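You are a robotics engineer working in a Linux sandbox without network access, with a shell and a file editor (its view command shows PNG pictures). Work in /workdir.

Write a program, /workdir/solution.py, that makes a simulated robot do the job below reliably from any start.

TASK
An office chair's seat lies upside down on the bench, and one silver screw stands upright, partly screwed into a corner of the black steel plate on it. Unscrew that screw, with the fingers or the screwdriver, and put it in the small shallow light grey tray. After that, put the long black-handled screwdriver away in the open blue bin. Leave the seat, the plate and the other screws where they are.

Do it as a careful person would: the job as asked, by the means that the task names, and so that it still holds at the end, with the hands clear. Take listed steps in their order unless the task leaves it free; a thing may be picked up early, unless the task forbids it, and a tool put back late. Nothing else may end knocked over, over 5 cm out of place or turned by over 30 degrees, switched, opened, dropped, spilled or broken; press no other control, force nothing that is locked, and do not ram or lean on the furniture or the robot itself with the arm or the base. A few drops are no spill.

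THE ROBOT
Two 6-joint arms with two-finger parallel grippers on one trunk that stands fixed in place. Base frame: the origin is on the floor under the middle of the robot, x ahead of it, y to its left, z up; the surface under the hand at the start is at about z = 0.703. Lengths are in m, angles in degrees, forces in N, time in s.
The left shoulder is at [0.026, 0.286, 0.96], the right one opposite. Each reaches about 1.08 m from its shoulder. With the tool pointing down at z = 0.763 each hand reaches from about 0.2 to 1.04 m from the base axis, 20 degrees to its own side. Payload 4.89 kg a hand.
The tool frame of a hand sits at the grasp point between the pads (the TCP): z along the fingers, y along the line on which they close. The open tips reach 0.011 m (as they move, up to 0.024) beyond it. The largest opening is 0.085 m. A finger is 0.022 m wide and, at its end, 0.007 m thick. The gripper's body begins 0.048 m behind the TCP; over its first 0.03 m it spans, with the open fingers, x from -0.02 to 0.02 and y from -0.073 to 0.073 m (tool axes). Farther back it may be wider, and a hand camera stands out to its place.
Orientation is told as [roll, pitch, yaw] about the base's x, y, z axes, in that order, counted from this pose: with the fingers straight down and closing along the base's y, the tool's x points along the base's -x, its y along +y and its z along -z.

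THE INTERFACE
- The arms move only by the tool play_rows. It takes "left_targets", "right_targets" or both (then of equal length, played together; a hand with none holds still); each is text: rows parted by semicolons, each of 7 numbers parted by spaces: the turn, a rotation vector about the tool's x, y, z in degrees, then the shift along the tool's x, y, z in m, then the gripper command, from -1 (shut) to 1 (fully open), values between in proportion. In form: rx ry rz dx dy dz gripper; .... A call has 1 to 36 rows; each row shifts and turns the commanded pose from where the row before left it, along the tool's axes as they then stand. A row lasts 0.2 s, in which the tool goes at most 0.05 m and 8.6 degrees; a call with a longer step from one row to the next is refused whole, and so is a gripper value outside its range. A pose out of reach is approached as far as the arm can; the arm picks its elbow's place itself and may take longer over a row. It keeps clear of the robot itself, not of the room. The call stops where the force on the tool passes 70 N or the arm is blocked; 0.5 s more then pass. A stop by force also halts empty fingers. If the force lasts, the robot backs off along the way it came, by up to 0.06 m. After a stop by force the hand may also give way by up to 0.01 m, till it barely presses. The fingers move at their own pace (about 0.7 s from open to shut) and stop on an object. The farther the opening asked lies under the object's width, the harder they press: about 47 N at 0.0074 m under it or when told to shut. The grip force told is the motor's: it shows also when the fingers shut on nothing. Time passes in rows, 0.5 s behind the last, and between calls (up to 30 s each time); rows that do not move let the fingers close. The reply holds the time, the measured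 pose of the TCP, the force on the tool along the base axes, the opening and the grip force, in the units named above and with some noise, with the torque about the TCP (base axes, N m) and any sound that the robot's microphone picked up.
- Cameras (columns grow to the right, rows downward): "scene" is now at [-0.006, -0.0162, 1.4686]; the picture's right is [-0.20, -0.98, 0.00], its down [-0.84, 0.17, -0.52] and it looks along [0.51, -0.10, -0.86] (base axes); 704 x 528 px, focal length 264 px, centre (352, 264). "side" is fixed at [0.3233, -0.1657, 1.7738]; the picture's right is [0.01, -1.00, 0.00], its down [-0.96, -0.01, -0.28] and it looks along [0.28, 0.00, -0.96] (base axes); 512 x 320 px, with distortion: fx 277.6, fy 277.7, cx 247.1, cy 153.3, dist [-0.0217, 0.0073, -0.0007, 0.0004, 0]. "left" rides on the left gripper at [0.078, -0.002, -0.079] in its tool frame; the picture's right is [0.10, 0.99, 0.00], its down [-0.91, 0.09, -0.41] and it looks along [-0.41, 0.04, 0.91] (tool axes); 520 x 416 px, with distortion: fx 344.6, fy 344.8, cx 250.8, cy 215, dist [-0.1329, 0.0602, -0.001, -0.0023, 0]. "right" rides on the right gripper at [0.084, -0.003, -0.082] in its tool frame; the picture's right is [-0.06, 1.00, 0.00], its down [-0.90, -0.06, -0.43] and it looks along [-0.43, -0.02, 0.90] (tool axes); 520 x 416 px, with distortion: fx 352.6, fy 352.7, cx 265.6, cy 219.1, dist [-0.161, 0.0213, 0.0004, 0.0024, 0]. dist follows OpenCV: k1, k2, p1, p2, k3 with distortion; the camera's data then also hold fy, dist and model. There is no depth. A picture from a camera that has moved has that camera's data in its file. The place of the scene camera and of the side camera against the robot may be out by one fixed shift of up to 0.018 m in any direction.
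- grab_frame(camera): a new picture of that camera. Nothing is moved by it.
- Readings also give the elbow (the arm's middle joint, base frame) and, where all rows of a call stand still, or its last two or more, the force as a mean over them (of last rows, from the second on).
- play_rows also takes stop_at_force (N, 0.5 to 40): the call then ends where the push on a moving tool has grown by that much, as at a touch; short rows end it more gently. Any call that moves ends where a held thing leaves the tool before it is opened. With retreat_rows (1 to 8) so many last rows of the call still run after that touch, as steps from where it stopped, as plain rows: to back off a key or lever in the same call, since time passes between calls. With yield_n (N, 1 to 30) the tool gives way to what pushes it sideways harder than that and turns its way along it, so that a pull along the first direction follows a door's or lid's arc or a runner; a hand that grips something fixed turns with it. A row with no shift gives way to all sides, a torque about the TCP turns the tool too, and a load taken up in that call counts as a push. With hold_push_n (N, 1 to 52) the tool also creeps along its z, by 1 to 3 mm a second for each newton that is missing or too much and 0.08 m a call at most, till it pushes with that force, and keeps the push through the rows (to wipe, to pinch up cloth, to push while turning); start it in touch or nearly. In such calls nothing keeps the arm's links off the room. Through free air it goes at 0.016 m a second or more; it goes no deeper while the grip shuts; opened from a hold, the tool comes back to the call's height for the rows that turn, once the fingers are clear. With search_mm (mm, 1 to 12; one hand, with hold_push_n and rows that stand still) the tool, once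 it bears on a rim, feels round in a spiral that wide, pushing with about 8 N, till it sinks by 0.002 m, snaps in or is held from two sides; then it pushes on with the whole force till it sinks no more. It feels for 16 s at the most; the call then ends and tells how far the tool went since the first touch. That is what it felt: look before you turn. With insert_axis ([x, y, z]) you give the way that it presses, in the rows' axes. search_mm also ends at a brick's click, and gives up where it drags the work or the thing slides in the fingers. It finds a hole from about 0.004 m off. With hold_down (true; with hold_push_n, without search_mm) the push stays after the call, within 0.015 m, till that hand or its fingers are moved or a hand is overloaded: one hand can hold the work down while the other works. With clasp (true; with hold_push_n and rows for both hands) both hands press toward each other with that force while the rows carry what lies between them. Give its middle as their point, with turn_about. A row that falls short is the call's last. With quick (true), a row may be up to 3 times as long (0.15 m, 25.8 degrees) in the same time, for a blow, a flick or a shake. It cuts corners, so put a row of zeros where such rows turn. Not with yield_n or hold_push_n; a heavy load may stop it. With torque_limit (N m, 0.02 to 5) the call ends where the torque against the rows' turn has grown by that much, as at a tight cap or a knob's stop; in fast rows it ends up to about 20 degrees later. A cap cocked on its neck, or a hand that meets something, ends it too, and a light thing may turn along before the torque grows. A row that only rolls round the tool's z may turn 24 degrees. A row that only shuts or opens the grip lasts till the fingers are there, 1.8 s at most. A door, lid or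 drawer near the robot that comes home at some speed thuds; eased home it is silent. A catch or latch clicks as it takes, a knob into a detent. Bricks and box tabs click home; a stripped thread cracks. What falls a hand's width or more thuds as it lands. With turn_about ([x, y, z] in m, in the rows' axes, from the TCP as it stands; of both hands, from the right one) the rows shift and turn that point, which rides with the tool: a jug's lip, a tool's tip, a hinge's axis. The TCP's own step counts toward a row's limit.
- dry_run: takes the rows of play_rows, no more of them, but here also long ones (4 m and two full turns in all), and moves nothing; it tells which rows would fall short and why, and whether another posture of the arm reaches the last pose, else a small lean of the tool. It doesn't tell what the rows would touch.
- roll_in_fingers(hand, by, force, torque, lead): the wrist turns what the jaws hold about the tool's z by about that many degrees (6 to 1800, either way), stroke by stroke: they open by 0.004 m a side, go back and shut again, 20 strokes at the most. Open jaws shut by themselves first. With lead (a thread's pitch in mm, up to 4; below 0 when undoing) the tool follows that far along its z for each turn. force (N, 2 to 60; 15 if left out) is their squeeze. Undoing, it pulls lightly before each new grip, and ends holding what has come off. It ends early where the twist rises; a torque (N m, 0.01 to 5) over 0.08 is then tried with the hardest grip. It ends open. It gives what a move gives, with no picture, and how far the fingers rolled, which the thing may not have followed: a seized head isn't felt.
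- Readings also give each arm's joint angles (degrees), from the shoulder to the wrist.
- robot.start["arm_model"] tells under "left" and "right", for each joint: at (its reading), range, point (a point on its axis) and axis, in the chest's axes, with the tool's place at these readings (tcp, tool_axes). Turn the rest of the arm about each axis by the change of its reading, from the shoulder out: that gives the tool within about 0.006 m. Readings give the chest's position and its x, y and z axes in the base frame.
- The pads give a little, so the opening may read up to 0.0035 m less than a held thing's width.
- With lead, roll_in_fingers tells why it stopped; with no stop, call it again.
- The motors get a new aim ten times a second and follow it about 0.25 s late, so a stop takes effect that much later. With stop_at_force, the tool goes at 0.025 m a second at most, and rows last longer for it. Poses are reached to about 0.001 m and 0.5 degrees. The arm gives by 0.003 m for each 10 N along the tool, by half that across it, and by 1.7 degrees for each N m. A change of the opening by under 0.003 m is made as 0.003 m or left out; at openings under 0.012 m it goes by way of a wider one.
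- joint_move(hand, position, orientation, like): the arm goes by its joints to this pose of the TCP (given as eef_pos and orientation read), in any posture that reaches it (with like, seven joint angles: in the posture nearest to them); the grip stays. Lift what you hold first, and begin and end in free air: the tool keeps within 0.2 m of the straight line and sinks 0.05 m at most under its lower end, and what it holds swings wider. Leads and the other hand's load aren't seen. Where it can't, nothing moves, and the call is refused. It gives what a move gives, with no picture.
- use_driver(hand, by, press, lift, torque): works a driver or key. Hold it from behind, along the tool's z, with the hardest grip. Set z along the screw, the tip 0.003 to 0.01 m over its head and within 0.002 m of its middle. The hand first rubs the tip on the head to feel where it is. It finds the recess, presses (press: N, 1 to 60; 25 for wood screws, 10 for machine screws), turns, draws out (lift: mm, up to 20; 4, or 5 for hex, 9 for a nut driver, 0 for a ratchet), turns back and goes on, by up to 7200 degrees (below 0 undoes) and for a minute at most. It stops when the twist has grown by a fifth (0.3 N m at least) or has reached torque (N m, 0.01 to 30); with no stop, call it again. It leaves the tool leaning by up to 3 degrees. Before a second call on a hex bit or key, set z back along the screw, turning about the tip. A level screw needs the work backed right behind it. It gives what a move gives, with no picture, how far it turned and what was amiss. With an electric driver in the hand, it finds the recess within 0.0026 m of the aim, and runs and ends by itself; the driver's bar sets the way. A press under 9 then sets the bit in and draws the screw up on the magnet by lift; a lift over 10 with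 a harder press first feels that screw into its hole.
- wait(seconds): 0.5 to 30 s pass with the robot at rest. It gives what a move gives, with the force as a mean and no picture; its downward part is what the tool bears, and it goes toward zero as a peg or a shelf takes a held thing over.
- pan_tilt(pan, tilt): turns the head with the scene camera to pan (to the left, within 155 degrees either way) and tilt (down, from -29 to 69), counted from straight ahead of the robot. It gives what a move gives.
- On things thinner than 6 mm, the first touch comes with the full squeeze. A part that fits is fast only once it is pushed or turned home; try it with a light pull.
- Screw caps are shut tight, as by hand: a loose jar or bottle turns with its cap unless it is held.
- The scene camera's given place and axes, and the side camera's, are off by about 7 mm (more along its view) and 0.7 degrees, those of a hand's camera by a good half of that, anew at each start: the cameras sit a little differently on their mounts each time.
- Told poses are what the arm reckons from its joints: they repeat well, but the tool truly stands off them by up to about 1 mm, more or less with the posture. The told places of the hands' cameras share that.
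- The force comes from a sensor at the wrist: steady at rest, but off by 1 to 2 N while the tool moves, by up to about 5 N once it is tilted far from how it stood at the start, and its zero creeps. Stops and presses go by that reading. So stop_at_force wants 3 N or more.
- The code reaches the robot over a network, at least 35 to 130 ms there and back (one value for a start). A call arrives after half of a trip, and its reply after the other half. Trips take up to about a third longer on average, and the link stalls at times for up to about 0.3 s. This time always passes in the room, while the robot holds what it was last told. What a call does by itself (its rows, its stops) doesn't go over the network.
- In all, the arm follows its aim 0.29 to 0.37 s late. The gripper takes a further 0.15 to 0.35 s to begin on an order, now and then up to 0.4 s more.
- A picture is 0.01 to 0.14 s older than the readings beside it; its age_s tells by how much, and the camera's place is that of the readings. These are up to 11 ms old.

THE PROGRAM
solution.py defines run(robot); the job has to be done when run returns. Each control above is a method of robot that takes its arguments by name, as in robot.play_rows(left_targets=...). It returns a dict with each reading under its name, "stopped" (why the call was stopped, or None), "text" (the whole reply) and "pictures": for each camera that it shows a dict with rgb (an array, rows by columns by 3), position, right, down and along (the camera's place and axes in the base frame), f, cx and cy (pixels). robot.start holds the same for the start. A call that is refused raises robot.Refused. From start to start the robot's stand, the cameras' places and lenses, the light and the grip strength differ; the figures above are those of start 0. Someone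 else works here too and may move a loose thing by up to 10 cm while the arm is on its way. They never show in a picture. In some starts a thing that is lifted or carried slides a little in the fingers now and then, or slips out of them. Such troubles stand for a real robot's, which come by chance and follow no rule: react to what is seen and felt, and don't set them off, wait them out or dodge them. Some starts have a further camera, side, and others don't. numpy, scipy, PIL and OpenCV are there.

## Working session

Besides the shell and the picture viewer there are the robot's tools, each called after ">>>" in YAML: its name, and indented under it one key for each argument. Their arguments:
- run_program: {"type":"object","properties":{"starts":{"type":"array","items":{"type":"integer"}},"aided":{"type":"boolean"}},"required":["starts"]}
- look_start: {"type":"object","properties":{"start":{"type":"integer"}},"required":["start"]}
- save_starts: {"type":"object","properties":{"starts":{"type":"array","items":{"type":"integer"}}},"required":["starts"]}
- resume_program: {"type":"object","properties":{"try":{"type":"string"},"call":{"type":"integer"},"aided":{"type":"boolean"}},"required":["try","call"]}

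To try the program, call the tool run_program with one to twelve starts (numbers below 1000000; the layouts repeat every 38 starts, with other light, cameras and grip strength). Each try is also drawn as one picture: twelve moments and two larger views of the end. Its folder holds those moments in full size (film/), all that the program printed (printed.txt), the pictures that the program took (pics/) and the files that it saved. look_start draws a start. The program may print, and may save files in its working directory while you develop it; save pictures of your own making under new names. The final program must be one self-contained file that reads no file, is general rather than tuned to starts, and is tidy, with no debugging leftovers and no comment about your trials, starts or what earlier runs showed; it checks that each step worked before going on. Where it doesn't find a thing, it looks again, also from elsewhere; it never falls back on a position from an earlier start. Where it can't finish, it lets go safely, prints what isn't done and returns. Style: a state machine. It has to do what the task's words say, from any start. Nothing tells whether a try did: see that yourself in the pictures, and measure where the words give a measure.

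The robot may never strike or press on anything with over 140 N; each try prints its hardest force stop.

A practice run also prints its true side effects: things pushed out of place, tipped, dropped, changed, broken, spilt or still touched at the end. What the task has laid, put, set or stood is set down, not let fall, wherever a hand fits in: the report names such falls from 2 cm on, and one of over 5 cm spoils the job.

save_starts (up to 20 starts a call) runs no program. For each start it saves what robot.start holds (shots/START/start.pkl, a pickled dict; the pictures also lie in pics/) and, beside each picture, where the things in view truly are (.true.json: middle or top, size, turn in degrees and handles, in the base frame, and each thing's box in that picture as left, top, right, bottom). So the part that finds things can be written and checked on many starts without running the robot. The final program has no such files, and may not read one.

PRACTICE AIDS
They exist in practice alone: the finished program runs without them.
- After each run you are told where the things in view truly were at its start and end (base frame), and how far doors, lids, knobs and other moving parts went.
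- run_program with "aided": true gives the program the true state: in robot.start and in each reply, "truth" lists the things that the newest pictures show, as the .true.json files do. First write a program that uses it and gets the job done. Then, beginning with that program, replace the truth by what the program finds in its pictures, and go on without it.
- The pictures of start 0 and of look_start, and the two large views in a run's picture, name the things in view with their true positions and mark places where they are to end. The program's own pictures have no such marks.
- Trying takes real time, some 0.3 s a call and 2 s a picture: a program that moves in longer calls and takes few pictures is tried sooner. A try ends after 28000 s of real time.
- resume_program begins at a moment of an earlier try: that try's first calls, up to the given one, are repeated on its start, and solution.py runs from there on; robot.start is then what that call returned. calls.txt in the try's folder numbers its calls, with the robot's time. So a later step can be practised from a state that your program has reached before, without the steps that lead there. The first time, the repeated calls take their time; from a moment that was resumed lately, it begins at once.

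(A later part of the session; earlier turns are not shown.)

```bash
cd /workdir/dev && cat src/40_arm.py src/50_plan.py
```

```text
# ---------------------------------------------------------------- arms

class Slipped(Exception):
    """What the hand carried has left it."""


class Hindered(Exception):
    """Something was in the way of a move that should have been free."""


class Arm:
    """One arm with its gripper and camera."""

    def __init__(self, robot, side):
        self.robot, self.side = robot, side
        self.mirror = 1 if side == "left" else -1
        self.base = np.array([0.06, 0.42 * self.mirror, 0.96])
        self.camera = Camera()
        self.reading = robot.start
        self.aim = self.pose
        self.aimed_opening = min(self.opening, FULL_OPENING)
        self.load = []

    @property
    def pose(self):
        angles = Rotation.from_euler("xyz", self.reading[self.side + "_orientation"], degrees=True)
        return np.array(self.reading[self.side + "_eef_pos"], float), angles.as_matrix() @ FINGERS_DOWN

    @property
    def height(self):
        return self.pose[0][2]

    @property
    def opening(self):
        return self.reading[self.side + "_opening"]

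    def wrist(self, pose):
        """The middles of the two wrist joints behind the tool, and the forearm's end in the shoulder's plane."""
        outer = pose[0] - 0.242 * pose[1][:, 2]
        span = outer - self.base
        offset = -0.134 * self.mirror
        sideways = heading(yaw_of(span) - np.degrees(np.arcsin(offset / max(np.hypot(*span[:2]), 0.2))) + 90)
        inner = outer - 0.1 * unit(np.cross(pose[1][:, 2], sideways))
        return np.array([outer, inner, inner - offset * sideways])

    def reaches(self, pose):
        return np.linalg.norm(self.wrist(pose)[2] - self.base) < 0.808

    def within_reach(self, pose, pivot=None):
        """The pose, leant outward about the pivot as far as the arm's length makes necessary."""
        pivot = pose[0] if pivot is None else pivot
        hinge = unit(np.cross(pose[0] - self.base, UP))
        for angle in range(45):
            lean = turn(hinge * angle)
            leant = pivot + lean @ (pose[0] - pivot), lean @ pose[1]
            if self.reaches(leant):
                break
        return leant

    def play(self, steps, **options):
        """Plays the steps as rows and tells whether they were stopped."""
        grip = np.clip(2 * self.aimed_opening / FULL_OPENING - 1, -1, 1)
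        rows = [" ".join(f"{value:.5f}" for value in (*step, grip)) for step in steps]
        for first in range(0, len(rows), 36):
            self.reading = self.robot.play_rows(**{self.side + "_targets": "; ".join(rows[first:first + 36])}, **options)
            if self.reading["stopped"]:
                self.aim = self.pose
                return True
        return False

    def feel(self, *poses, force=None, stride=0.04):
        """Goes through the poses in straight lines until it meets that force, and tells whether it was stopped."""
        steps = []
        for pose in poses:
            shift, spin = pose[0] - self.aim[0], turn_between(self.aim[1], pose[1])
            count = int(max(np.linalg.norm(shift) / stride, np.linalg.norm(spin) / 8)) + 1
            steps += [(*spin / count, *shift @ self.aim[1] @ turn(spin * k / count) / count) for k in range(count)]
            self.aim = pose
        stopped = self.play(steps + [np.zeros(6)], **({"stop_at_force": force} if force else {}))
        if self.load or not self.grips():
            # Rows are relative, so the reckoned aim is drawn back toward the reading whenever the hand is free.
            position, axes = self.pose
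            self.aim = (self.aim[0] + position) / 2, axes @ turn(turn_between(axes, self.aim[1]) / 2)
        if self.load and stopped:
            self.play([np.zeros(6)] * 2)
        if self.load and not self.grips():
            self.load = []
            raise Slipped
        return stopped

    def move(self, *poses, careful=False):
        if self.feel(*poses, force=8 if careful else None):
            raise Hindered

    def travel(self, pose, height):
        """Goes to the pose, crossing over at no less than this height and coming down from there carefully."""
        start, end = (self.within_reach(raised(low, height - low[0][2])) if low[0][2] < height else low
                      for low in (self.aim, pose))
        self.move(start, end)
        if end is not pose:
            self.move(pose, careful=True)

    def set_jaws(self, opening):
        if abs(opening - self.aimed_opening) > 0.0005:
            self.aimed_opening = opening
            self.play([np.zeros(6)])

    def grips(self):
        return self.opening > self.aimed_opening + 0.0015

    def release(self):
        self.load = []
        self.set_jaws(min(self.opening + 0.008, FULL_OPENING))

    def viewpoint(self, target, distance, yaw, lean=0.0):
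        axes = attitude(yaw, lean)
        sight = CAMERA_ABOUT + distance * np.array([-0.38, 0, 0.925])
        return self.within_reach((target - axes @ sight, axes), target)

    def picture(self):
        screens = [finger_balls(self.opening, -1), finger_balls(self.opening, 1), *self.load]
        picture = self.robot.grab_frame(camera=self.side)["pictures"][self.side]
        return self.camera.add(picture, [placed(balls, self.pose) for balls in screens])


# ---------------------------------------------------------------- planning

DRIVER_BALLS = np.array([(along, 0, 0, radius) for along, radius in
                         ((-0.106, 0.003), (-0.06, 0.003), (0, 0.009), (0.04, 0.014), (0.07, 0.018), (0.092, 0.018))])


def inverse(pose):
    return -pose[0] @ pose[1], pose[1].T


def rim_posts(box):
    """A box's walls as posts (x, y, top, radius)."""
    corners = np.array([(1, 1, 0), (-1, 1, 0), (-1, -1, 0), (1, -1, 0)]) * [box.length / 2, box.width / 2, 0]
    points = np.linspace(corners, np.roll(corners, 1, 0), 20).reshape(-1, 3)
    return np.c_[box.top + points @ turn(box.yaw * UP).T, np.zeros(len(points))]


def clearance(balls, posts):
    """The least gap between balls and upright posts."""
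    beside = np.linalg.norm(balls[:, None, :2] - posts[:, :2], axis=-1) - posts[:, 3]
    above = balls[:, None, 2] - posts[:, 2]
    gaps = np.where((beside > 0) & (above > 0), np.hypot(beside, above), np.maximum(beside, above))
    return (gaps - balls[:, 3:]).min(initial=1.0)


def bin_gaps(points, radius, length, width, height):
    """Gaps from balls to the bin's sides, back with its ledge, low front and floor; the origin is under its middle."""
    x, y, z = points[..., 0], np.abs(points[..., 1]), points[..., 2]
    wall = np.interp(z, [0, height], [0.0075, 0.0035]) - 2 * np.maximum(0, z - radius - height - 0.002)
    ledge = np.interp(z + radius, [height - 0.06, height - 0.03], [0, 0.012])
    front = np.maximum(length / 2 - wall + x, np.minimum(z - BIN_LIP * height, width / 2 - 0.016 - y))
    return np.stack([width / 2 - wall - y, length / 2 - wall - ledge - x, front, z + 0.005]) - radius


def plan_insertion(box, bench, driver, opening):
    """Tool poses that lower the screwdriver, given by its pose in the tool frame, slantwise into the narrow bin."""
    tool = inverse(driver)
    balls = np.vstack([placed(hand_balls(opening + 0.005), tool), DRIVER_BALLS])
    heights = 0.023 + 0.0125 * np.arange(12)[::-1]

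    def poses(path):
        return np.c_[path[:, :2], heights], Rotation.from_euler("xyz", 10 * path[:, 2:]).as_matrix()

    def costs(flat):
        path = flat.reshape(-1, 5)
        middles, axes = poses(path)
        points = np.einsum("nij,kj->nki", axes, balls[:, :3]) + middles[:, None]
        gaps = bin_gaps(points, balls[:, 3], box.length, box.width, box.top[2] - bench)
        nearness = np.sqrt((np.logaddexp(0, -gaps / 0.003) ** 2).sum((0, 2)))
        return np.r_[2 * nearness, 25 * np.diff(path, axis=0).ravel(), 1.5 * path[:, 2:4].ravel(), 30 * path[-1, 3]]

    slant = np.radians(nearest_half_turn(25, to=-yaw_of(-tool[1][:, 0])))
    path = least_squares(costs, np.tile([0, 0, 0, 0, slant / 10], len(heights)), max_nfev=40).x.reshape(-1, 5)
    frame, foot = turn(box.yaw * UP), np.r_[box.top[:2], bench]
    return [(foot + frame @ (middle + axes @ tool[0]), frame @ axes @ tool[1]) for middle, axes in zip(*poses(path))]
```

```bash
cd /workdir/dev && sed -n 1,330p src/60_job.py
```

```text
# ---------------------------------------------------------------- the job

# Where the left camera looks to survey the bench (x, y, distance, yaw, lean); the right one mirrors it.
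SURVEY = ((0.86, 0.30, 0.48, -15, 10), (0.88, 0.12, 0.48, 15, 10), (0.89, 0.22, 0.44, 35, 8), (0.86, 0.16, 0.44, 65, 5),
          (0.80, -0.05, 0.46, 30, 0), (0.70, -0.20, 0.50, -25, 0), (0.55, -0.10, 0.52, 20, -10),
          (0.52, 0.08, 0.52, -30, -10))
SURVEY_SHIFTS = (0, -0.08, 0.08, -0.16, 0.16, -0.04, 0.04)
TRIES = len(SURVEY_SHIFTS)
STROKE = 76
DRIVER_NECK = 0.005


class Job:
    """The state machine. Each state is a method that checks its own result and returns the next state."""

    def __init__(self, robot):
        self.robot = robot
        self.arm, self.idle_arm = Arm(robot, "left"), Arm(robot, "right")
        self.left_to_do = ["unscrew the screw", "put the screw in the tray", "put the screwdriver in the bin"]
        self.visits = Counter()
        self.bench = self.seat = self.tray = self.bin = None
        self.first_survey = []
        self.candidates = []
        self.head = self.diagonal = None
        self.mechanism = np.zeros((0, 4))
        self.tray_covered = None
        self.driver_in_hand = None
        self.refuge = self.after_slip = None
        self.doubted = np.zeros(3)

    def run(self):
        state = self.survey
        while state:
            self.visits[state] += 1
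            if self.visits[state] > TRIES:
                break
            dbg(self, state.__name__)
            try:
                state = state()
            except Slipped:
                dbg(self, "SLIPPED")
                state = self.after_slip
            except (Hindered, self.robot.Refused):
                dbg(self, "HINDERED")
                continue
        self.withdraw()
        print("Not done: " + "; ".join(self.left_to_do) if self.left_to_do else "The job is done.")

    # -------- helpers

    @property
    def cruise(self):
        return (BENCH_ABOUT if self.bench is None else self.bench) + 0.23

    def look(self, poses):
        views = []
        for pose in poses:
            self.arm.travel(pose, self.cruise)
            if not self.arm.load:
                self.arm.set_jaws(FULL_OPENING)
            views.append(self.arm.picture())
        self.arm.camera.calibrate()
        return views

    def look_over_bench(self, sideways=0.0):
        mirror = self.arm.mirror
        return self.look(self.arm.viewpoint(np.array([x, mirror * (y + sideways), BENCH_ABOUT + 0.06]),
                                            distance, mirror * yaw, lean) for x, y, distance, yaw, lean in SURVEY)

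    def obstacles(self, floor, target=None):
        """Posts for all that is known to stand above this floor, apart from the target (balls)."""
        cloud = self.arm.camera.cloud
        cloud = cloud[(cloud[:, 2] > floor + 0.01) & (cloud[:, 2] < self.seat + 0.06)]
        cloud = cloud[cKDTree(cloud).query(cloud, k=[4])[0][:, 0] < 0.02]
        if target is not None:
            cloud = cloud[cKDTree(target[:, :2]).query(cloud[:, :2])[0] > 0.028]
        boxes = [rim_posts(box) for box in (self.tray, self.bin) if box]
        return np.vstack([np.c_[cloud, np.zeros(len(cloud))], self.mechanism, *boxes])

    def room(self, pose, opening, posts):
        wrist = np.c_[self.arm.wrist(pose), np.full(3, 0.06)]
        return clearance(np.vstack([placed(hand_balls(opening), pose), wrist]), posts)

    def free_viewpoints(self, target, distance, yaws):
        """A view of the target for each yaw that keeps the hand, and if it can the line of sight, clear of tall things."""
        posts = np.vstack([self.mechanism, rim_posts(self.bin)])

        def openness(pose):
            sight = np.linspace(target, pose[0] + pose[1] @ CAMERA_ABOUT, 20)[4:]
            return min(clearance(np.c_[sight, np.zeros(len(sight))], posts), 0.02)

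        for yaw in yaws:
            poses = (self.arm.viewpoint(target, distance + back, yaw, lean)
                     for back in (0, 0.08, 0.16) for lean in (0, 20, -20, -35))
            free = [pose for pose in poses if self.room(pose, FULL_OPENING, posts) > 0.02]
            if free:
                yield max(free, key=openness)

    def grasp_pose(self, point, depth, yaw, opening, posts):
        """The roomiest reachable pose that has the point this deep between the fingers, closing across the yaw."""
        def merit(pose):
            return min(self.room(pose, opening, posts), 0.008) - 1e-4 * tilt(pose[1]) - 1e-5 * abs(yaw_of(-pose[1][:, 0]))

        yaws = [turned for turned in nearest_half_turn(yaw) + np.array([0, -180, 180]) if abs(turned) < 120]
        attitudes = itertools.starmap(attitude, itertools.product(yaws, (0, -15, 15, 30), range(-30, 31, 10)))
        return max((self.arm.within_reach((point - depth * axes[:, 2], axes), point) for axes in attitudes), key=merit)

    def first_doubt(self, place):
        """A last look can cast doubt on a measured place once; if measuring anew gives the same place, that stands."""
        doubted, self.doubted = self.doubted, place
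        return np.linalg.norm(place - doubted) > 0.004

    def locate_tray(self):
        """Looks for the tray where it last was, then from farther off, then all over. Returns the view of it."""
        for distance, yaw in ((0.3, -20), (0.45, 15), (0.3, 15), (None, None), (0.3, -40)):
            if distance:
                views = self.look([self.arm.viewpoint(self.tray.top, distance, yaw * self.arm.mirror)])
            else:
                views = self.look_over_bench()
            tray = find_tray(views, self.tray.top, 0.22 if distance else 0.5, self.bench)
            self.tray = tray or self.tray
            dbg(self, "tray", tray)
            if tray and distance == 0.3:
                return views[0]
        return None

    def views_into_bin(self):
        """Three pictures from over the bin's opening, from where its rim is its outline."""
        poses = []
        for along, across, yaw in ((-0.06, 0.04, 0), (0.05, 0.035, 20), (0, -0.04, -20)):
            eye = self.bin.top + turn(self.bin.yaw * UP) @ [along, across, 0.31]
            axes = attitude(self.bin.yaw + yaw, -22 - np.degrees(along / 0.31))
            poses.append(self.arm.within_reach((eye - axes @ CAMERA_ABOUT, axes), eye))
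        return self.look(poses)

    def fit_bin(self, views, spread, searches):
        return fit_box(views, blueness, self.bin, spread, searches, (1 - BIN_LIP) * (self.bin.top[2] - self.bench))

    def park(self, arm):
        arm.travel((np.array([0.42, 0.58 * arm.mirror, 1.12]), attitude(-45 * arm.mirror, 10)), self.cruise)

    def withdraw(self):
        """Sets down whatever is still held, near where it came from, and lifts the hand clear."""
        arm = self.arm
        with contextlib.suppress(Slipped, Hindered, self.robot.Refused):
            if arm.load:
                arm.travel(raised(self.refuge, 0.04), self.cruise)
                arm.feel(raised(self.refuge, -0.03), force=4)
        with contextlib.suppress(Hindered, self.robot.Refused):
            arm.release()
            arm.move(arm.within_reach(raised(arm.aim, max(0, self.cruise - arm.height))), careful=True)

    # -------- states: the screw

    def survey(self):
        """Finds the levels of bench and seat, the tray, the bin and what may be the upright screw."""
        self.park(self.idle_arm)
        views = self.look_over_bench(SURVEY_SHIFTS[self.visits[self.survey] - 1])
        self.first_survey = self.first_survey or views
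        camera = self.arm.camera
        self.bench = densest_level(camera.cloud, BENCH_ABOUT - 0.04, BENCH_ABOUT + 0.04)
        self.seat = self.bench and densest_level(camera.cloud, self.bench + 0.03, self.bench + 0.15)
        if not self.seat:
            return self.survey
        self.tray = find_tray(views, BENCH_MIDDLE, 0.5, self.bench) or self.tray
        self.bin = find_bin(views, BENCH_MIDDLE, 0.5, self.bench) or self.bin
        found = find_upright_screws(camera.views, camera.cloud, self.seat)
        self.candidates = [head for score, head in found if score > 1.3][:2]
        dbg(self, "found", found[:2], self.tray, self.bin, self.bench, self.seat)
        return self.note_tray if self.candidates and self.tray and self.bin else self.survey

    def note_tray(self):
        """Notes what the tray holds before the screw is added."""
        view = self.locate_tray()
        if not view:
            return self.survey
        self.tray_covered = tray_contents(view, self.tray)[1]
        return self.locate_screw

    def locate_screw(self):
        """Confirms a candidate from close by and measures its head."""
        if not self.candidates:
            return self.recover_screw if self.visits[self.recover_screw] else self.survey
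        arm, head = self.arm, self.candidates.pop(0)
        diagonal = plate_diagonal(arm.camera.views, head, self.seat)
        arm.travel(arm.viewpoint(head, 0.36, diagonal - 20, 10), self.cruise)
        arm.set_jaws(0.022)
        views = []
        for yaw, lean, distance in ((-20, 0, 0.15), (0, 20, 0.065), (30, 0, 0.065), (-35, 0, 0.065)):
            axes = attitude(diagonal + yaw, lean)
            arm.move(arm.within_reach((head - distance * axes[:, 2], axes), head), careful=True)
            views.append(arm.picture())
            diagonal = plate_diagonal(views, head, self.seat)
        arm.camera.calibrate()
        self.head, seen = fit_screw_head(views, head)
        dbg(self, "head", self.head, seen, diagonal)
        if seen < 0.55:
            return self.locate_screw
        self.diagonal = diagonal
        # Housing and knob stand on the corner's diagonal, and the gas column farther on to one side of it.
        parts = ((0.072, 0, 0.02, 0.055), (0.072, 0, 0.095, 0.03), (0.147, -25, 0.45, 0.03), (0.147, 25, 0.45, 0.03))
        self.mechanism = np.array([(*self.head + reach * heading(diagonal + yaw) + rise * UP, radius)
                                   for reach, yaw, rise, radius in parts])
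        self.refuge = self.head - 0.07 * heading(diagonal - 35) + 0.02 * UP, attitude(diagonal, 15)
        return self.unscrew

    def unscrew(self):
        """Turns the head stroke by stroke between the fingertips until a light pull lifts the screw."""
        arm = self.arm

        def at_head(side):
            return arm.within_reach((self.head + 0.0175 * UP, attitude(self.diagonal + side * STROKE / 2)), self.head)

        arm.move(raised(at_head(-1), 0.02), careful=True)
        blocked = arm.feel(at_head(-1), force=5, stride=0.005)
        for stroke in range(0 if blocked else 50):
            arm.set_jaws(0.010 if stroke < 20 else 0.0)
            if abs(arm.opening - 2 * HEAD_RADIUS) > 0.0025:
                break
            position, axes = at_head(1)
            arm.feel((np.r_[position[:2], arm.height + THREAD_PITCH * STROKE / 360], axes))
            dbg(self, " turned", arm.opening, arm.reading[arm.side + "_ft_force"])
            before = arm.height
            arm.feel(raised(arm.aim, 0.003))
            if arm.height - before > 0.002 and arm.grips():
                return self.lift_screw(self.head + 0.003 * UP, self.head - (SCREW_LENGTH - 0.003 - HEAD_DOME) * UP)
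            arm.feel(raised(arm.aim, -0.003))
            arm.set_jaws(0.022)
            if stroke < 20:
                self.head = self.head + THREAD_PITCH * STROKE / 360 * UP
            arm.feel(at_head(-1))
        arm.set_jaws(0.022)
        arm.move(raised(arm.aim, 0.04))
        self.candidates = [self.head]
        return self.locate_screw

    def lift_screw(self, head, tip):
        arm = self.arm
        ends = np.array([(*head, HEAD_RADIUS), (*tip + 0.003 * unit(head - tip), 0.003)])
        arm.load, self.after_slip = [placed(ends, inverse(arm.pose))], self.check_screw
        if arm.feel(raised(arm.aim, 0.03), force=8, stride=0.005):
            arm.release()
            return self.locate_screw
        self.left_to_do = self.left_to_do[-2:]
        return self.lay_screw

    def laying_pose(self, grid, covered):
        """The pose that stands the screw on the tray's floor so that it comes to lie farthest from everything else."""
        arm, options = self.arm, []
        free = (~covered & (depth_inside(self.tray, grid) > 0.008)).astype(np.uint8)
        space = 0.001 * cv2.distanceTransform(free, cv2.DIST_L2, 5)
        posts = np.vstack([self.mechanism, rim_posts(self.bin), rim_posts(self.tray)])
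        upright = abs(unit(arm.load[0][1, :3] - arm.load[0][0, :3])[2]) > 0.7
        for yaw, lean in itertools.product(self.tray.yaw + np.arange(-60, 61, 15), (25, 18) if upright else (0,)):
            axes = attitude(yaw, lean)
            axes = arm.within_reach((self.tray.top + 0.04 * UP, axes))[1]
            screw = placed(arm.load[0], (np.zeros(3), axes))
            balls = np.vstack([screw, placed(hand_balls(arm.opening + 0.008), (np.zeros(3), axes))])
            undersides = balls[:, 2] - balls[:, 3]
            lying = screw[1, :3] + np.outer(np.linspace(0, SCREW_LENGTH, 5), heading(yaw_of(screw[0] - screw[1])))
            footprint = np.vstack([lying, balls[undersides < undersides.min() + 0.008, :3]]) - lying[2]
            shifts = np.round(footprint @ turn(self.tray.yaw * UP) / -0.001).astype(int)[:, :2]
            score = np.min([np.roll(space, shift, (1, 0)) for shift in shifts], axis=0)
            score -= 0.05 * np.linalg.norm((grid - self.tray.top)[..., :2], axis=-1)
            cell = np.unravel_index(score.argmax(), score.shape)
            pose = np.r_[(grid[cell] - lying[2])[:2], self.tray.top[2] - TRAY_DEPTH - undersides.min()], axes
            merit = score[cell] + min(self.room(pose, arm.opening, posts), 0.008) - 2e-4 * abs(tilt(axes) - 25 * upright)
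            options.append((merit, pose))
        dbg(self, "laying", max(options, key=lambda option: option[0])[0], covered.sum())
        return max(options, key=lambda option: option[0])[1]

    def lay_screw(self):
        """Lowers the screw until it touches the tray's floor, and lets it lie down there."""
        arm = self.arm
        view = self.locate_tray()
        if not view:
            return self.lay_screw
        grid, self.tray_covered = tray_contents(view, self.tray)
        pose = self.laying_pose(grid, self.tray_covered)
        arm.travel(raised(pose, 0.025), pose[0][2] + 0.1)
        now, seen = fit_box([arm.picture()], whiteness, self.tray, (0.02, 0.02, 0.002, 10, 0.001, 0.001), (0.012, 0.005))
        dbg(self, "hover", now.top - self.tray.top, seen)
        if (seen < 0.5 or np.linalg.norm(now.top - self.tray.top) > 0.007) and self.first_doubt(self.tray.top):
            return self.lay_screw
        arm.move(raised(pose, 0.012), careful=True)
        if arm.feel(raised(pose, -0.003), force=3, stride=0.001) and arm.height > pose[0][2] + 0.004:
            arm.feel(pose, force=4, stride=0.001)
        dbg(self, "touch", arm.height - pose[0][2], arm.reading[arm.side + "_orientation"])
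        arm.release()
        arm.feel(raised(arm.aim, 0.04), force=8)
        return self.check_screw

    def check_screw(self):
        """Checks that the tray holds one more screw than before."""
        view = self.locate_tray()
        if not view:
            return self.check_screw
        covered = tray_contents(view, self.tray)[1]
        new = covered & ~cv2.dilate(self.tray_covered.astype(np.uint8), np.ones((5, 5), np.uint8)).astype(bool)
        dbg(self, "new", new.sum(), covered.sum(), self.tray_covered.sum())
        if new.sum() < 70 or covered.sum() < self.tray_covered.sum() + 30:
            return self.recover_screw
        self.left_to_do = self.left_to_do[-1:]
        return self.measure_bin

    def recover_screw(self):
        """Finds the fallen screw by what has changed on the bench, and picks it up by its head."""
        arm = self.arm
        places = find_fallen_screws(list(zip(self.first_survey, self.look_over_bench())), (self.bench, self.seat))
        outside = [place for place in places if depth_inside(self.tray, place) < 0]
        for place in outside[:3]:
            ends = fit_fallen_screw(self.look(self.free_viewpoints(place, 0.26, (60, -50, 5))), place)
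            dbg(self, "fallen", place, ends)
            if ends:
                break
        else:
            if len(outside) < len(places):
                self.left_to_do = self.left_to_do[-1:]
                return self.measure_bin
            # With nothing changed, the screw may have fallen back into its hole.
            self.candidates = [self.head]
            return self.locate_screw
        head, tip = ends
        posts = self.obstacles(head[2] - 0.004, np.array(ends))
        # The pads are wider than the head, so each try puts their spare width on the other side of it.
        point = head + 0.005 * (-1) ** self.visits[self.recover_screw] * unit(tip - head) * [1, 1, 0]
        pose = self.grasp_pose(point, FINGERTIP - 0.003, yaw_of(tip - head), 0.024, posts)
        arm.set_jaws(0.024)
        arm.travel(raised(pose, 0.02), self.cruise)
```

```bash
cd /workdir/dev && sed -n '331,$p' src/60_job.py; cat mk.py inj.py
```

```text
        if arm.feel(raised(pose, -0.007), force=4, stride=0.001):
            arm.move(raised(arm.aim, 0.0025))
        arm.set_jaws(0.008)
        dbg(self, "regrip", arm.opening, arm.height - pose[0][2], arm.reading[arm.side + "_orientation"])
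        if abs(arm.opening - 2 * HEAD_RADIUS) > 0.003:
            arm.set_jaws(0.024)
            return self.recover_screw
        self.refuge = pose
        return self.lift_screw(head, tip)

    # -------- states: the screwdriver

    def measure_bin(self):
        """Measures the bin's rim, since hand and screwdriver only just fit in."""
        views = self.views_into_bin()
        expected = self.bin
        rough = find_bin(views, expected.top, 0.28, self.bench)
        self.bin = rough or find_bin(self.look_over_bench(), BENCH_MIDDLE, 0.5, self.bench) or expected
        if not rough or np.linalg.norm((rough.top - expected.top)[:2]) > 0.02:
            dbg(self, "bin moved", rough)
            return self.measure_bin
        self.bin = self.fit_bin(views, (0.03, 0.03, 0.02, 15, 0.03, 0.03), (0.025, 0.01))[0]
        self.bin, seen = self.fit_bin(views, (0.03, 0.03, 0.02, 15, 0.03, 0.03), (0.004,))
        dbg(self, "bin", self.bin, seen)
        if seen < 0.8:
            return self.measure_bin
        return self.stow_driver if self.arm.load else self.search_driver

    def search_driver(self):
        """Collects likely places of the screwdriver: from the survey, and later anew all the way from seat to bin."""
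        views, areas = self.first_survey, [(self.head, 0.2, self.seat)]
        if self.visits[self.search_driver] > 1:
            way = np.linspace(self.head, self.bin.top, 4) * [1, 1, 0] + self.bench * UP
            aside = [0, SURVEY_SHIFTS[self.visits[self.search_driver] - 2], 0]
            views = self.look(pose for place in way for pose in self.free_viewpoints(place + aside, 0.45, (-70, 70)))
            areas += [(place, 0.2, self.bench) for place in way[1:]]
        matches = sorted((find_driver(views, *area) for area in areas), key=lambda match: -match[0])
        dbg(self, "search", matches)
        self.candidates = [(middle, yaw) for _, middle, yaw in matches]
        return self.grasp_driver

    def grasp_driver(self):
        """Confirms a candidate from close by and takes it by its neck, where the hand stays narrow enough for the bin."""
        arm = self.arm
        for middle, yaw in self.candidates:
            floor = middle[2] - DRIVER_REST
            views = self.look(self.free_viewpoints(middle, 0.31, nearest_half_turn(yaw) + np.array([-30, 40, 0])))
            score, middle, yaw = find_driver(views, middle, 0.12, floor)
            dbg(self, "driver", score, middle, yaw)
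            if score > 0.29:
                break
        else:
            return self.search_driver
        self.candidates = [(middle, yaw)]
        lying = middle, turn(yaw * UP)
        posts = self.obstacles(floor, placed(DRIVER_BALLS, lying))
        pose = self.grasp_pose(middle + DRIVER_NECK * heading(yaw), 0.015, yaw, 0.04, posts)
        arm.set_jaws(0.04)
        arm.travel(arm.within_reach(raised(pose, 0.07)), self.cruise)
        score, now, yaw_now = find_driver([arm.picture()], middle, 0.03, floor)
        dbg(self, "hover", score, now - middle, yaw_now - yaw)
        along, across, _ = np.abs((now - middle) @ lying[1])
        if (along > 0.012 or across > 0.005 or heading(yaw) @ heading(yaw_now) < 0.99) and self.first_doubt(middle):
            return self.grasp_driver
        if arm.feel(raised(pose, 0.03), pose, force=5):
            arm.move(raised(arm.aim, 0.002))
            if arm.height > pose[0][2] + 0.007:
                return self.grasp_driver
        arm.set_jaws(0.0)
        dbg(self, "grip", arm.opening, arm.pose[0] - pose[0], arm.reading[arm.side + "_orientation"])
        if not 0.012 < arm.opening < 0.025:
            arm.set_jaws(0.045)
            return self.grasp_driver
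        position, axes = arm.pose
        axis = unit(heading(yaw) @ axes * [1, 0, 1])
        side = unit(np.cross(axis, UP))
        self.driver_in_hand = (middle - position) @ axes * [1, 0, 1], np.c_[axis, side, np.cross(axis, side)]
        balls = placed(DRIVER_BALLS + [0, 0, 0, 0.002], self.driver_in_hand)
        arm.load, self.refuge, self.after_slip = [balls[:3], balls[2:]], pose, self.check_driver
        arm.feel(raised(arm.aim, 0.03), force=10)
        return self.stow_driver

    def stow_driver(self):
        """Lowers the screwdriver until it lies on the bin's floor, and leaves the way it came."""
        arm = self.arm
        path = plan_insertion(self.bin, self.bench, self.driver_in_hand, arm.opening)
        arm.travel(arm.within_reach(raised(path[0], 0.06)), self.cruise + 0.03)
        now, seen = self.fit_bin([arm.picture()], (0.02, 0.02, 1e-4, 10, 1e-4, 1e-4), (0.012, 0.004))
        dbg(self, "hover", now.top - self.bin.top, now.yaw - self.bin.yaw, seen)
        moved = seen < 0.7 or np.linalg.norm(now.top - self.bin.top) > 0.004 or abs(now.yaw - self.bin.yaw) > 2
        if moved and self.first_doubt(self.bin.top):
            return self.measure_bin
        path.append(raised(path[-1], -0.012))
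        resting = path[-1][0][2] + 0.006

        def onward():
            return [pose for pose in path if pose[0][2] < arm.height - 0.002]

        def way_out():
            return [pose for pose in path[::-1] if pose[0][2] > arm.height + 0.004]

        arm.feel(*path, force=4)
        dbg(self, "first touch", arm.height - resting)
        if 0.004 < arm.height - resting < 0.07:
            # A handle that has sagged in the fingers lands first; a firmer push levels it.
            arm.feel(*onward(), force=14, stride=0.003)
            dbg(self, "second touch", arm.height - resting)
        if arm.height - resting > (0.015 if self.visits[self.stow_driver] < 3 else 0.035):
            arm.feel(*way_out(), force=10)
            return self.measure_bin
        arm.release()
        for force in (6, 12):
            if not arm.feel(*way_out(), force=force):
                break
        return self.check_driver

    def check_driver(self):
        """Checks that the screwdriver lies on the bin's floor."""
        views = self.views_into_bin()
        self.bin = find_bin(views, self.bin.top, 0.28, self.bench) or self.bin
        grid = plane(np.r_[self.bin.top[:2], self.bench + 0.02], 0.15, 0.002)
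        blue = fused([blueness(view.colours(grid)) for view in views], 0.5)[depth_inside(self.bin, grid) > 0.012]
        dbg(self, "in bin", np.sum(blue < 0.4 * np.nanmedian(blue)) * 0.002 ** 2)
        if np.sum(blue < 0.4 * np.nanmedian(blue)) * 0.002 ** 2 < 0.001:
            return self.measure_bin
        self.left_to_do = []
        return None


def run(robot):
    Job(robot).run()
import glob,sys,re
src=''.join(open(f).read() for f in sorted(glob.glob('/workdir/dev/src/[0-9]*.py'))).rstrip('\n')+'\n'
open('/workdir/dev/final.py','w').write(src)
if sys.argv[1:]==['clean']: open('/workdir/solution.py','w').write(re.sub(r'(?m)^ *dbg\(.*\n','',src))
elif sys.argv[1:]: open('/workdir/solution.py','w').write(src+''.join(open('/workdir/dev/'+t).read() for t in sys.argv[1:]))

def _hook(s,n,k):
    j=s.__dict__.get('job')
    if not j or n!='play_rows' or 'left_targets' not in k: return
    done=s.__dict__.setdefault('done',set());st=s.state
    rng=np.random.default_rng(int(s.start['left_eef_pos'][0]*1e4)+len(st)+SEED)
    rows=k['left_targets'].split('; ')
    if st in DROP and st not in done and j.arm.load and len(rows)>8:
        done.add(st);i=int(rng.uniform(*DROP[st])*len(rows));g=rows[0].split()[-1]
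        rows+=['0 0 0 0 0 0 '+g]*12
        for m in range(i,i+5): rows[m]=' '.join(rows[m].split()[:6])+' %.3f'%(-.4 if st=='lay_screw' else -.05)
        k['left_targets']='; '.join(rows[:36]);print('INJECT',st,i,len(rows)-12)
SEED=1
DROP={"lay_screw":(.35,.7),"stow_driver":(.3,.6)}
```

```bash
cd /workdir/dev && cat src/30_see.py; cat rec.py rd.py ed.py o.sh mv.py
```

```text
# ---------------------------------------------------------------- finding things

BENCH_ABOUT = 0.70
BENCH_MIDDLE = np.array([0.65, 0.0])
THREAD_PITCH = 0.001
SCREW_LENGTH, HEAD_RADIUS, HEAD_DOME = 0.029, 0.0067, 0.002
TRAY_SIZE = (0.10, 0.13, 0.022)
TRAY_DEPTH = 0.018
BIN_SIZE = (0.235, 0.15, 0.125)
BIN_LIP = 0.53
# One side of the screwdriver's outline from its tip to near its butt, counted from its middle.
DRIVER_PROFILE = np.array([(-0.106, 0.0025), (-0.055, 0.0025), (-0.003, 0.0025), (-0.003, 0.0085), (0.02, 0.0085),
                           (0.054, 0.0165), (0.1, 0.0167)])
DRIVER_REST = 0.013

# An open box: the middle of its rim, the yaw of its length, and its size at the rim.
Box = namedtuple("Box", "top yaw length width")


def densest_level(cloud, low, high):
    """The height between low and high at which most points lie, or None if too few do."""
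    heights = cloud[(cloud[:, 2] > low) & (cloud[:, 2] < high), 2]
    level = max(np.arange(low, high, 0.001), key=lambda z: np.sum(np.abs(heights - z) < 0.003))
    heights = heights[np.abs(heights - level) < 0.004]
    return np.median(heights) if len(heights) >= 8 else None


def peaks(score, count, apart):
    """The cells of the highest peaks, best first."""
    score = np.nan_to_num(score, nan=-9.0).astype(np.float32)
    rows, columns = np.nonzero(score == cv2.dilate(score, np.ones((apart, apart), np.uint8)))
    return [(rows[k], columns[k]) for k in np.argsort(-score[rows, columns])[:count]]


def around(image, radius):
    """The image's values at twelve places on a circle round each cell."""
    return np.array([np.roll(image, shift, (0, 1))
                     for shift in np.round(radius * heading(np.arange(0, 360, 30))[:, :2]).astype(int)])


def find_upright_screws(views, cloud, seat):
    """Likely screw heads, best first: small bright discs that stand above the seat at the edge of something black."""
    cell, found = 0.0015, []
    fabric = cloud[np.abs(cloud[:, 2] - seat) < 0.004]
    for rise in np.arange(0.014, 0.032, 0.004):
        grid = plane(np.median(fabric, axis=0) + rise * UP, 0.3, cell)
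        colours = np.array([view.colours(grid) for view in views])
        light = fused(brightness(colours), 0.2, least=3)
        tint = fused(warmth(colours), 0.3, least=3)
        ring = around(blurred(light, 0.002 / cell), 0.012 / cell)
        black = np.sort(around(blurred(light, 0.005 / cell), 0.03 / cell), axis=0)
        warm = blurred(tint, 0.003 / cell) - around(blurred(tint, 0.003 / cell), 0.013 / cell).mean(0)
        disc = blurred(light, 0.003 / cell)
        score = (np.log((disc + 10) / (ring.max(0) / 2 + ring.mean(0) / 2 + 10)) + np.clip(warm / (disc + 20), -1, 0.1) * 3
                 + np.minimum(np.log((black[8] + 10) / (black[2] + 10)), 0.6))
        on_seat = cKDTree(fabric[:, :2]).query(grid[::8, ::8, :2], k=[15])[0][..., 0] < 0.15
        score[~np.kron(on_seat, np.ones((8, 8), bool))[:len(score), :len(score)]] = np.nan
        found += [(score[peak], grid[peak]) for peak in peaks(score, 4, 15)]
    found.sort(key=lambda item: -item[0])
    return [(score, head) for k, (score, head) in enumerate(found)
            if all(np.linalg.norm(head - better) > 0.025 for _, better in found[:k])]


def slopes(image):
    """The image's gradient as complex numbers."""
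    down, right = np.gradient(image)
    return np.nan_to_num(right + 1j * down)


def plate_diagonal(views, head, seat):
    """The yaw that halves the plate's corner, pointing inward from the screw."""
    foot, yaws = np.r_[head[:2], seat + 0.005], np.arange(0, 360, 5)
    ring = foot + heading(yaws)[:, None] * np.linspace(0.022, 0.04, 8)[:, None]
    light = fused([brightness(view.colours(ring)).mean(1) for view in views], 0.5)
    dark = light < (np.nanpercentile(light, 10) + np.nanpercentile(light, 80)) / 2
    inward = yaws[np.argmax(np.maximum(0, np.cos(np.radians(yaws[:, None] - yaws))) @ dark)]
    edges = slopes(blurred(np.sqrt(fused([brightness(view.colours(plane(foot, 0.07, 0.001))) for view in views], 0.5)), 1.5))
    diagonal = np.angle(np.sum(edges ** 4 / (np.abs(edges) ** 2 + 1e-9)), deg=True) / 4 + 45
    return (inward + np.clip((diagonal - inward + 45) % 90 - 45, -15, 15) + 180) % 360 - 180


def fit_screw_head(views, head):
    """The middle of the screw head's rim, and the share of that rim that was seen."""
    normals = heading(np.arange(0, 360, 10))
    return fit_outline(views, lambda rgb: np.sqrt(np.abs(brightness(rgb) + 2 * warmth(rgb))),
                       lambda centre: (centre + HEAD_RADIUS * normals, normals), head, [0.01] * 3, (0.005, 0.003, 0.002))


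def rectangles(mask, grid):
    """For each patch of the mask, the box that encloses it and the share of that box that it fills."""
    cell = np.linalg.norm(grid[0, 1] - grid[0, 0])
    mask = cv2.morphologyEx(mask.astype(np.uint8), cv2.MORPH_OPEN, np.ones((3, 3), np.uint8))
    for contour in cv2.findContours(mask, cv2.RETR_EXTERNAL, cv2.CHAIN_APPROX_SIMPLE)[0]:
        middle, (length, width), yaw = cv2.minAreaRect(contour)
        if length < width:
            length, width, yaw = width, length, yaw + 90
        if width * cell > 0.05:
            box = Box(grid[0, 0] + cell * np.r_[middle, 0], nearest_half_turn(yaw), length * cell, width * cell)
            yield box, cv2.contourArea(contour) / (length * width)


def fit_box(views, shade, box, spread, searches, dip=0.0):
    """Fits a box's rim, whose near side lies lower by dip. Returns the box and the share of the rim that was seen."""
    along = np.tile(np.linspace(-0.38, 0.38, 14), 4)
    ahead, left = heading(np.repeat([0, 90, 180, 270], 14)).T[:2].round()

    def outline(parameters):
        yaw, length, width = parameters[3:]
        points = np.c_[(ahead / 2 + left * along) * length, (left / 2 + ahead * along) * width, -dip * (ahead < 0)]
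        axes = turn(yaw * UP).T
        return parameters[:3] + points @ axes, np.c_[ahead, left] @ axes[:2]

    found, seen = fit_outline(views, shade, outline, [*box.top, *box[1:]], spread, searches)
    return Box(found[:3], *found[3:]), seen


def find_tray(views, centre, half, bench):
    """The tray: a light rectangle of its size at the height of its rim."""
    grid = plane(np.r_[centre[:2], bench + TRAY_SIZE[2]], half, 0.003)
    light = fused([view.colours(grid).min(-1) for view in views], 0.34)
    for threshold in np.nanpercentile(light, 99.7) * np.arange(0.8, 0.29, -0.07):
        for box, filled in rectangles(light > threshold, grid):
            if filled > 0.85 and np.allclose([box.width, box.length], TRAY_SIZE[:2], rtol=0.15):
                box = Box(box.top, nearest_half_turn(box.yaw + 90), *TRAY_SIZE[:2])
                tray, seen = fit_box(views, whiteness, box, (0.02, 0.02, 0.002, 10, 0.005, 0.005), (0.015, 0.005))
                if seen > 0.6:
                    return tray
    return None


def tray_contents(view, tray):
    """A millimetre grid over the tray's floor, and which of its cells something covers."""
    grid = plane(tray.top - TRAY_DEPTH * UP + 0.004 * UP, 0.07, 0.001, tray.yaw)
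    blue = np.nan_to_num(blurred(view.colours(grid)[..., 2], 1), nan=255)
    floor = cv2.morphologyEx(blue, cv2.MORPH_CLOSE, np.ones((15, 15), np.uint8))
    return grid, (blue < 0.8 * floor) & (depth_inside(tray, grid) > 0.012)


def depth_inside(box, points):
    """How far within the box's sides the points lie."""
    local = np.abs((points - box.top) @ turn(box.yaw * UP))
    return np.minimum(box.length / 2 - local[..., 0], box.width / 2 - local[..., 1])


def find_bin(views, centre, half, bench):
    """The bin, roughly: a blue rectangle of about its size."""
    grid = plane(np.r_[centre[:2], bench + 0.9 * BIN_SIZE[2]], half, 0.004)
    blue = blurred(fused([blueness(view.colours(grid)) for view in views], 0.2), 1)
    usual, bluest = np.nanpercentile(blue, [35, 99.5])
    for share in (0.4, 0.25, 0.55):
        for box, filled in rectangles(blue > usual + share * max(bluest - usual, 40), grid):
            if filled > 0.75 and np.allclose([box.length, box.width], BIN_SIZE[:2], rtol=0.3):
                return box
    return None


def edge_field(views, grid):
    """For each cell, the doubled direction of the edge on which the views agree, as two channels."""
    field, count = 0, 0
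    for view in views:
        light = blurred(np.sqrt(brightness(view.colours(grid))), 0.8)
        edges = slopes(light)
        field, count = field + edges ** 2 / (np.abs(edges) ** 2 + 0.15 ** 2), count + np.isfinite(light)
    field = field / np.maximum(count, min(len(views), 2))
    return np.dstack([field.real, field.imag]).astype(np.float32)


def find_driver(views, centre, reach, floor):
    """The best match of the screwdriver's outline on this floor: its score, its middle and the yaw to its butt."""
    cell = 0.001
    grid = plane(np.r_[centre[:2], floor + DRIVER_REST], reach + 0.12, cell)
    field = edge_field(views, grid)
    fine = cv2.GaussianBlur(field, (0, 0), 0.7)
    coarse = cv2.GaussianBlur(field, (0, 0), 1.5)[::3, ::3]
    coarse = coarse - cv2.GaussianBlur(coarse, (0, 0), 3)
    corners = DRIVER_PROFILE @ [[1, 1], [1j, -1j]] / cell
    points = np.linspace(corners[:-1].ravel(), corners[1:].ravel(), 14, axis=1)[:, 1:-1]
    facing = -np.exp(2j * np.angle(np.gradient(points, axis=1)))

    def sweep(yaw):
        spin = np.exp(1j * np.radians(yaw))
        template, cells = np.zeros((81, 81), complex), np.round(points * spin / 3) + 40 + 40j
        np.add.at(template, (cells.imag.astype(int), cells.real.astype(int)), facing * spin ** 2)
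        score = cv2.filter2D(coarse[..., 0], -1, template.real) + cv2.filter2D(coarse[..., 1], -1, template.imag)
        _, best, _, (column, row) = cv2.minMaxLoc(score[40:-40, 40:-40])
        return best, 3 * complex(column + 40, row + 40), yaw

    def refine(_, place, yaw):
        along, across, yaws = (axis.reshape(-1, 1) for axis in np.mgrid[-6:6.1, -3:3.1:0.5, yaw - 3:yaw + 3.1:0.5])
        spin = np.exp(1j * np.radians(yaws))
        places = place + (along + 1j * across) * spin
        cells = (places + points.ravel() * spin).astype(np.complex64)
        seen = cv2.remap(fine, cells.real.copy(), cells.imag.copy(), cv2.INTER_LINEAR) @ [1, -1j]
        stretches = (seen * facing.ravel() * spin ** 2).real.reshape(-1, *points.shape).mean(2)
        # A geometric mean, so that every stretch of the outline has to show.
        score = np.exp(np.log(np.maximum(stretches, 0.05)).mean(1))
        best = score.argmax()
        return score[best], grid[0, 0] + cell * np.r_[places[best].real, places[best].imag, 0], yaws[best, 0]

    rough = sorted(map(sweep, range(-180, 180, 3)), key=lambda match: -match[0])[:10]
    return max(itertools.starmap(refine, rough), key=lambda match: match[0])


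def changes(pairs, grid, shade):
    """How much the shade has risen at each cell between pictures taken from the same places."""
    rises = []
    for before, after in pairs:
        old, new = before.colours(grid), after.colours(grid)
        exposure = np.nanmedian((before.rgb + 1) / (after.rgb + 1), axis=(0, 1))
        rises.append(blurred(shade(new * exposure - old), 1))
    return fused(rises, 0.4, least=2)


def find_fallen_screws(pairs, floors):
    """Places, best first, where something small and warm in tint has appeared."""
    cell, found = 0.002, []
    for floor in floors:
        grid = plane(np.r_[BENCH_MIDDLE, floor + 0.004], 0.55, cell)
        gain = blurred(changes(pairs, grid, lambda rgb: warmth(rgb) + 0.3 * np.abs(brightness(rgb))), 1.5)
        score = gain - np.nan_to_num(np.abs(around(gain, 0.03 / cell))).max(0)
        found += [(score[peak], grid[peak]) for peak in peaks(score, 3, 15)]
    return [place for score, place in sorted(found, key=lambda item: -item[0]) if score > 7]


def fit_fallen_screw(views, place):
    """The head and the tip of a screw that lies or stands near this place, or None."""
    cell, patches = 0.0005, []
    for rise in np.arange(-0.004, 0.03, 0.002):
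        grid = plane(place + rise * UP, 0.05, cell)
        tint = blurred(fused([warmth(view.colours(grid)) for view in views], 0, least=2), 1.5)
        tint = np.nan_to_num(tint - np.nanmedian(tint))
        warm = (tint > np.clip(0.4 * tint[50:-50, 50:-50].max(), 4, 10)).astype(np.uint8)
        for gap in (1, 17):
            count, labels = cv2.connectedComponents(cv2.dilate(warm, np.ones((gap, gap), np.uint8)))
            for patch in (labels * warm == label for label in range(1, count)):
                size, middle = np.linalg.norm(np.ptp(grid[patch], axis=0)), grid[patch].mean(0)
                if np.linalg.norm((middle - place)[:2]) < 0.025 and 0.4 < size / SCREW_LENGTH < 1.5:
                    patches.append((tint[patch].sum(), grid[patch]))
    if not patches:
        return None
    points = max(patches, key=lambda patch: patch[0])[1]
    middle = points.mean(0)
    axis, sideways = np.linalg.svd(points - middle, full_matrices=False)[2][:2]
    along, across = (points - middle) @ axis, (points - middle) @ sideways
    if np.ptp(along) < 0.6 * SCREW_LENGTH:
        return middle, middle - (SCREW_LENGTH - HEAD_DOME) * UP
    centre = (along.min() + along.max()) / 2
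    to_head = axis * np.sign((along - centre) @ across ** 2) * SCREW_LENGTH / 2
    return middle + centre * axis + 0.8 * to_head, middle + centre * axis - to_head



import pickle as _pk, contextlib as _cl, traceback as _tb
class _Rec:
    def __init__(s,r): s.r=r;s.start=r.start;s.Refused=r.Refused;s.log=[('start',{},r.start)];s.T=list(r.start.get('truth',[]));s.seen={};s.hook=None
    def __getattr__(s,n):
        def f(**k):
            if s.hook: s.hook(s,n,k)
            x=getattr(s.r,n)(**k);s.log.append((n,k,x));s.T[:0]=x.get('truth',[])
            if 'heard' in x.get('text',''): print('HEARD',[l for l in x['text'].split('\n') if 'heard' in l],x.get('time'))
            if x.get('stopped'): print('  stop',len(s.log)-1,x['stopped'][:90],k.get('stop_at_force'))
            for t in x.get('truth',[]):
                if t['name'] in('screw tray','blue parts bin','long cross-head screwdriver') and 'time' in x:
                    o=s.seen.get(t['name'],t['centre']);s.seen[t['name']]=t['centre']
                    if np.linalg.norm(np.subtract(o,t['centre']))>.004 and ('driver' not in t['name'] or x.get('left_gripper_force',9)+x.get('right_gripper_force',9)<3): print('MOVED',t['name'],o,t['centre'],x['time'],x.get('left_eef_pos'),len(s.log)-1)
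            return x
        return f
    def find(s,n,c=lambda x:True): return next((x for x in s.T if n in x['name'] and c(x)),None)
def dbg(job,*a):
    r=job.robot;print('[%d %.0fs]'%(len(r.log)-1,job.arm.reading['time']),*[('%.4f'%x if isinstance(x,float) else str(x).replace('np.float64','').replace('np.float32','').replace('array','')) for x in a])
    r.state=a[0] if a[0] in dir(job) else r.__dict__.get('state');r.job=job
_run=run
def run(robot):
    np.set_printoptions(precision=4,suppress=True,linewidth=200)
    r=_Rec(robot);r.hook=globals().get('_hook')
    try:
        with open('out.txt','w') as f,_cl.redirect_stdout(f):
            try: _run(r)
            except Exception: _tb.print_exc(file=f)
    finally: _pk.dump(r.log,open('rec.pkl','wb'))
    print(open('out.txt').read().strip().split('\n')[-1][:200])
import glob,pickle,sys,time
sys.path.insert(0,'/workdir/dev')
from m import grid,save,lab,gam
import final
from final import *
def recs(pat='*'): return sorted(glob.glob(f'/workdir/runs/{pat}_start*/rec.pkl'))
def name(f): return f.split('/')[-2].replace('start','')
def show(im,g=.7): return gam(np.nan_to_num(im).clip(0,255),g)
class Stub:
    def __init__(s,start): s.start=start
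    def grab_frame(s,camera): return s.next
def load(f,n=99,side='left',cal=True):
    log=pickle.load(open(f,'rb'));r=Stub(log[0][2]);a=Arm(r,side);T=list(r.start.get('truth',[]))
    for i,(nm,k,x) in enumerate(log[1:]):
        T=list(x.get('truth',[]))+T
        if nm=='grab_frame':
            if k['camera']==side and len(a.camera.views)<n: r.next=x;v=a.picture();v.T=T;v.pose=a.pose;v.call=i+1;v.opening=a.opening
        elif side+'_eef_pos' in x: a.reading=x
    if cal: a.camera.calibrate()
    return a,T
def tf(T,n,c=lambda x:True): return next((x for x in T if n in x['name'] and c(x)),None)

def pics(run,start,calls):
    log=pickle.load(open(f'/workdir/runs/{run}_start{start}/rec.pkl','rb'))
    return [lab(gam(list(log[c][2]['pictures'].values())[0]['rgb']),f'{start}:{c}') for c in calls]
import re
def sub(f,old,new,n=1):
    p='/workdir/dev/src/'+f;s=open(p).read();assert s.count(old)==n,(s.count(old),old);open(p,'w').write(s.replace(old,new))
def between(f,a,b,new):
    p='/workdir/dev/src/'+f;s=open(p).read();assert s.count(a)==1,(s.count(a),a);i=s.index(a);j=s.index(b,i) if b else len(s);open(p,'w').write(s[:i]+new+s[j:])
# o.sh run start from-pattern maxlines
sed -n "/$3/,\$p" /workdir/runs/$1_start$2/out.txt | grep -v -E "turned|tray Box|bin Box|MOVED long" | sed -E 's/(\.[0-9]{3})[0-9]+/\1/g; s/[()]//g; s/  +/ /g; s/stopped in row [0-9]+ left hand: the force on the tool//; s/ [0-9]+s\]/]/; s/changed by as much as was asked; the//' | cut -c1-${5:-140} | head -${4:-30}; echo
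from rd import *
for f in recs(sys.argv[1]):
    log=pickle.load(open(f,'rb'));last={}
    for i,(n,k,x) in enumerate(log):
        if 'left_eef_pos' in x: r=x
        for t in x.get('truth',[]):
            if t['name'] in('screw tray','blue parts bin','tilt tension knob','chair seat'):
                j,o=last.get(t['name'],(i,t['centre']));last[t['name']]=i,t['centre']
                if np.linalg.norm(np.subtract(o,t['centre']))>.0025: print(name(f),t['name'],j,'->',i,np.subtract(t['centre'],o).round(3),r['left_eef_pos'],r['left_orientation'])
```

```bash
cd /workdir && ls runs | tail -30; ls runs/016* | head -40; dev/o.sh 016 168 'search|driver|SLIP|HIND' 40 220
```

```text
011_start177
012_start118
012_start120
012_start121
012_start124
012_start175
013_start178
013_start179
013_start180
013_start181
013_start182
013_start183
013_start184
013_start185
013_start186
013_start187
013_start188
013_start189
014_start164
014_start165
014_start166
014_start183
015_start164
015_start165
015_start167
015_start183
016_start168
016_start176
016_start180
016_start189
runs/016_start168:
calls.txt
film
film.png
out.txt
pics
printed.txt
rec.pkl
solution.py

runs/016_start176:
calls.txt
film
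film.png
out.txt
pics
printed.txt
rec.pkl
solution.py

runs/016_start180:
calls.txt
film
film.png
out.txt
pics
printed.txt
rec.pkl
solution.py

runs/016_start189:
calls.txt
film
film.png
out.txt
pics
printed.txt
rec.pkl
solution.py
```

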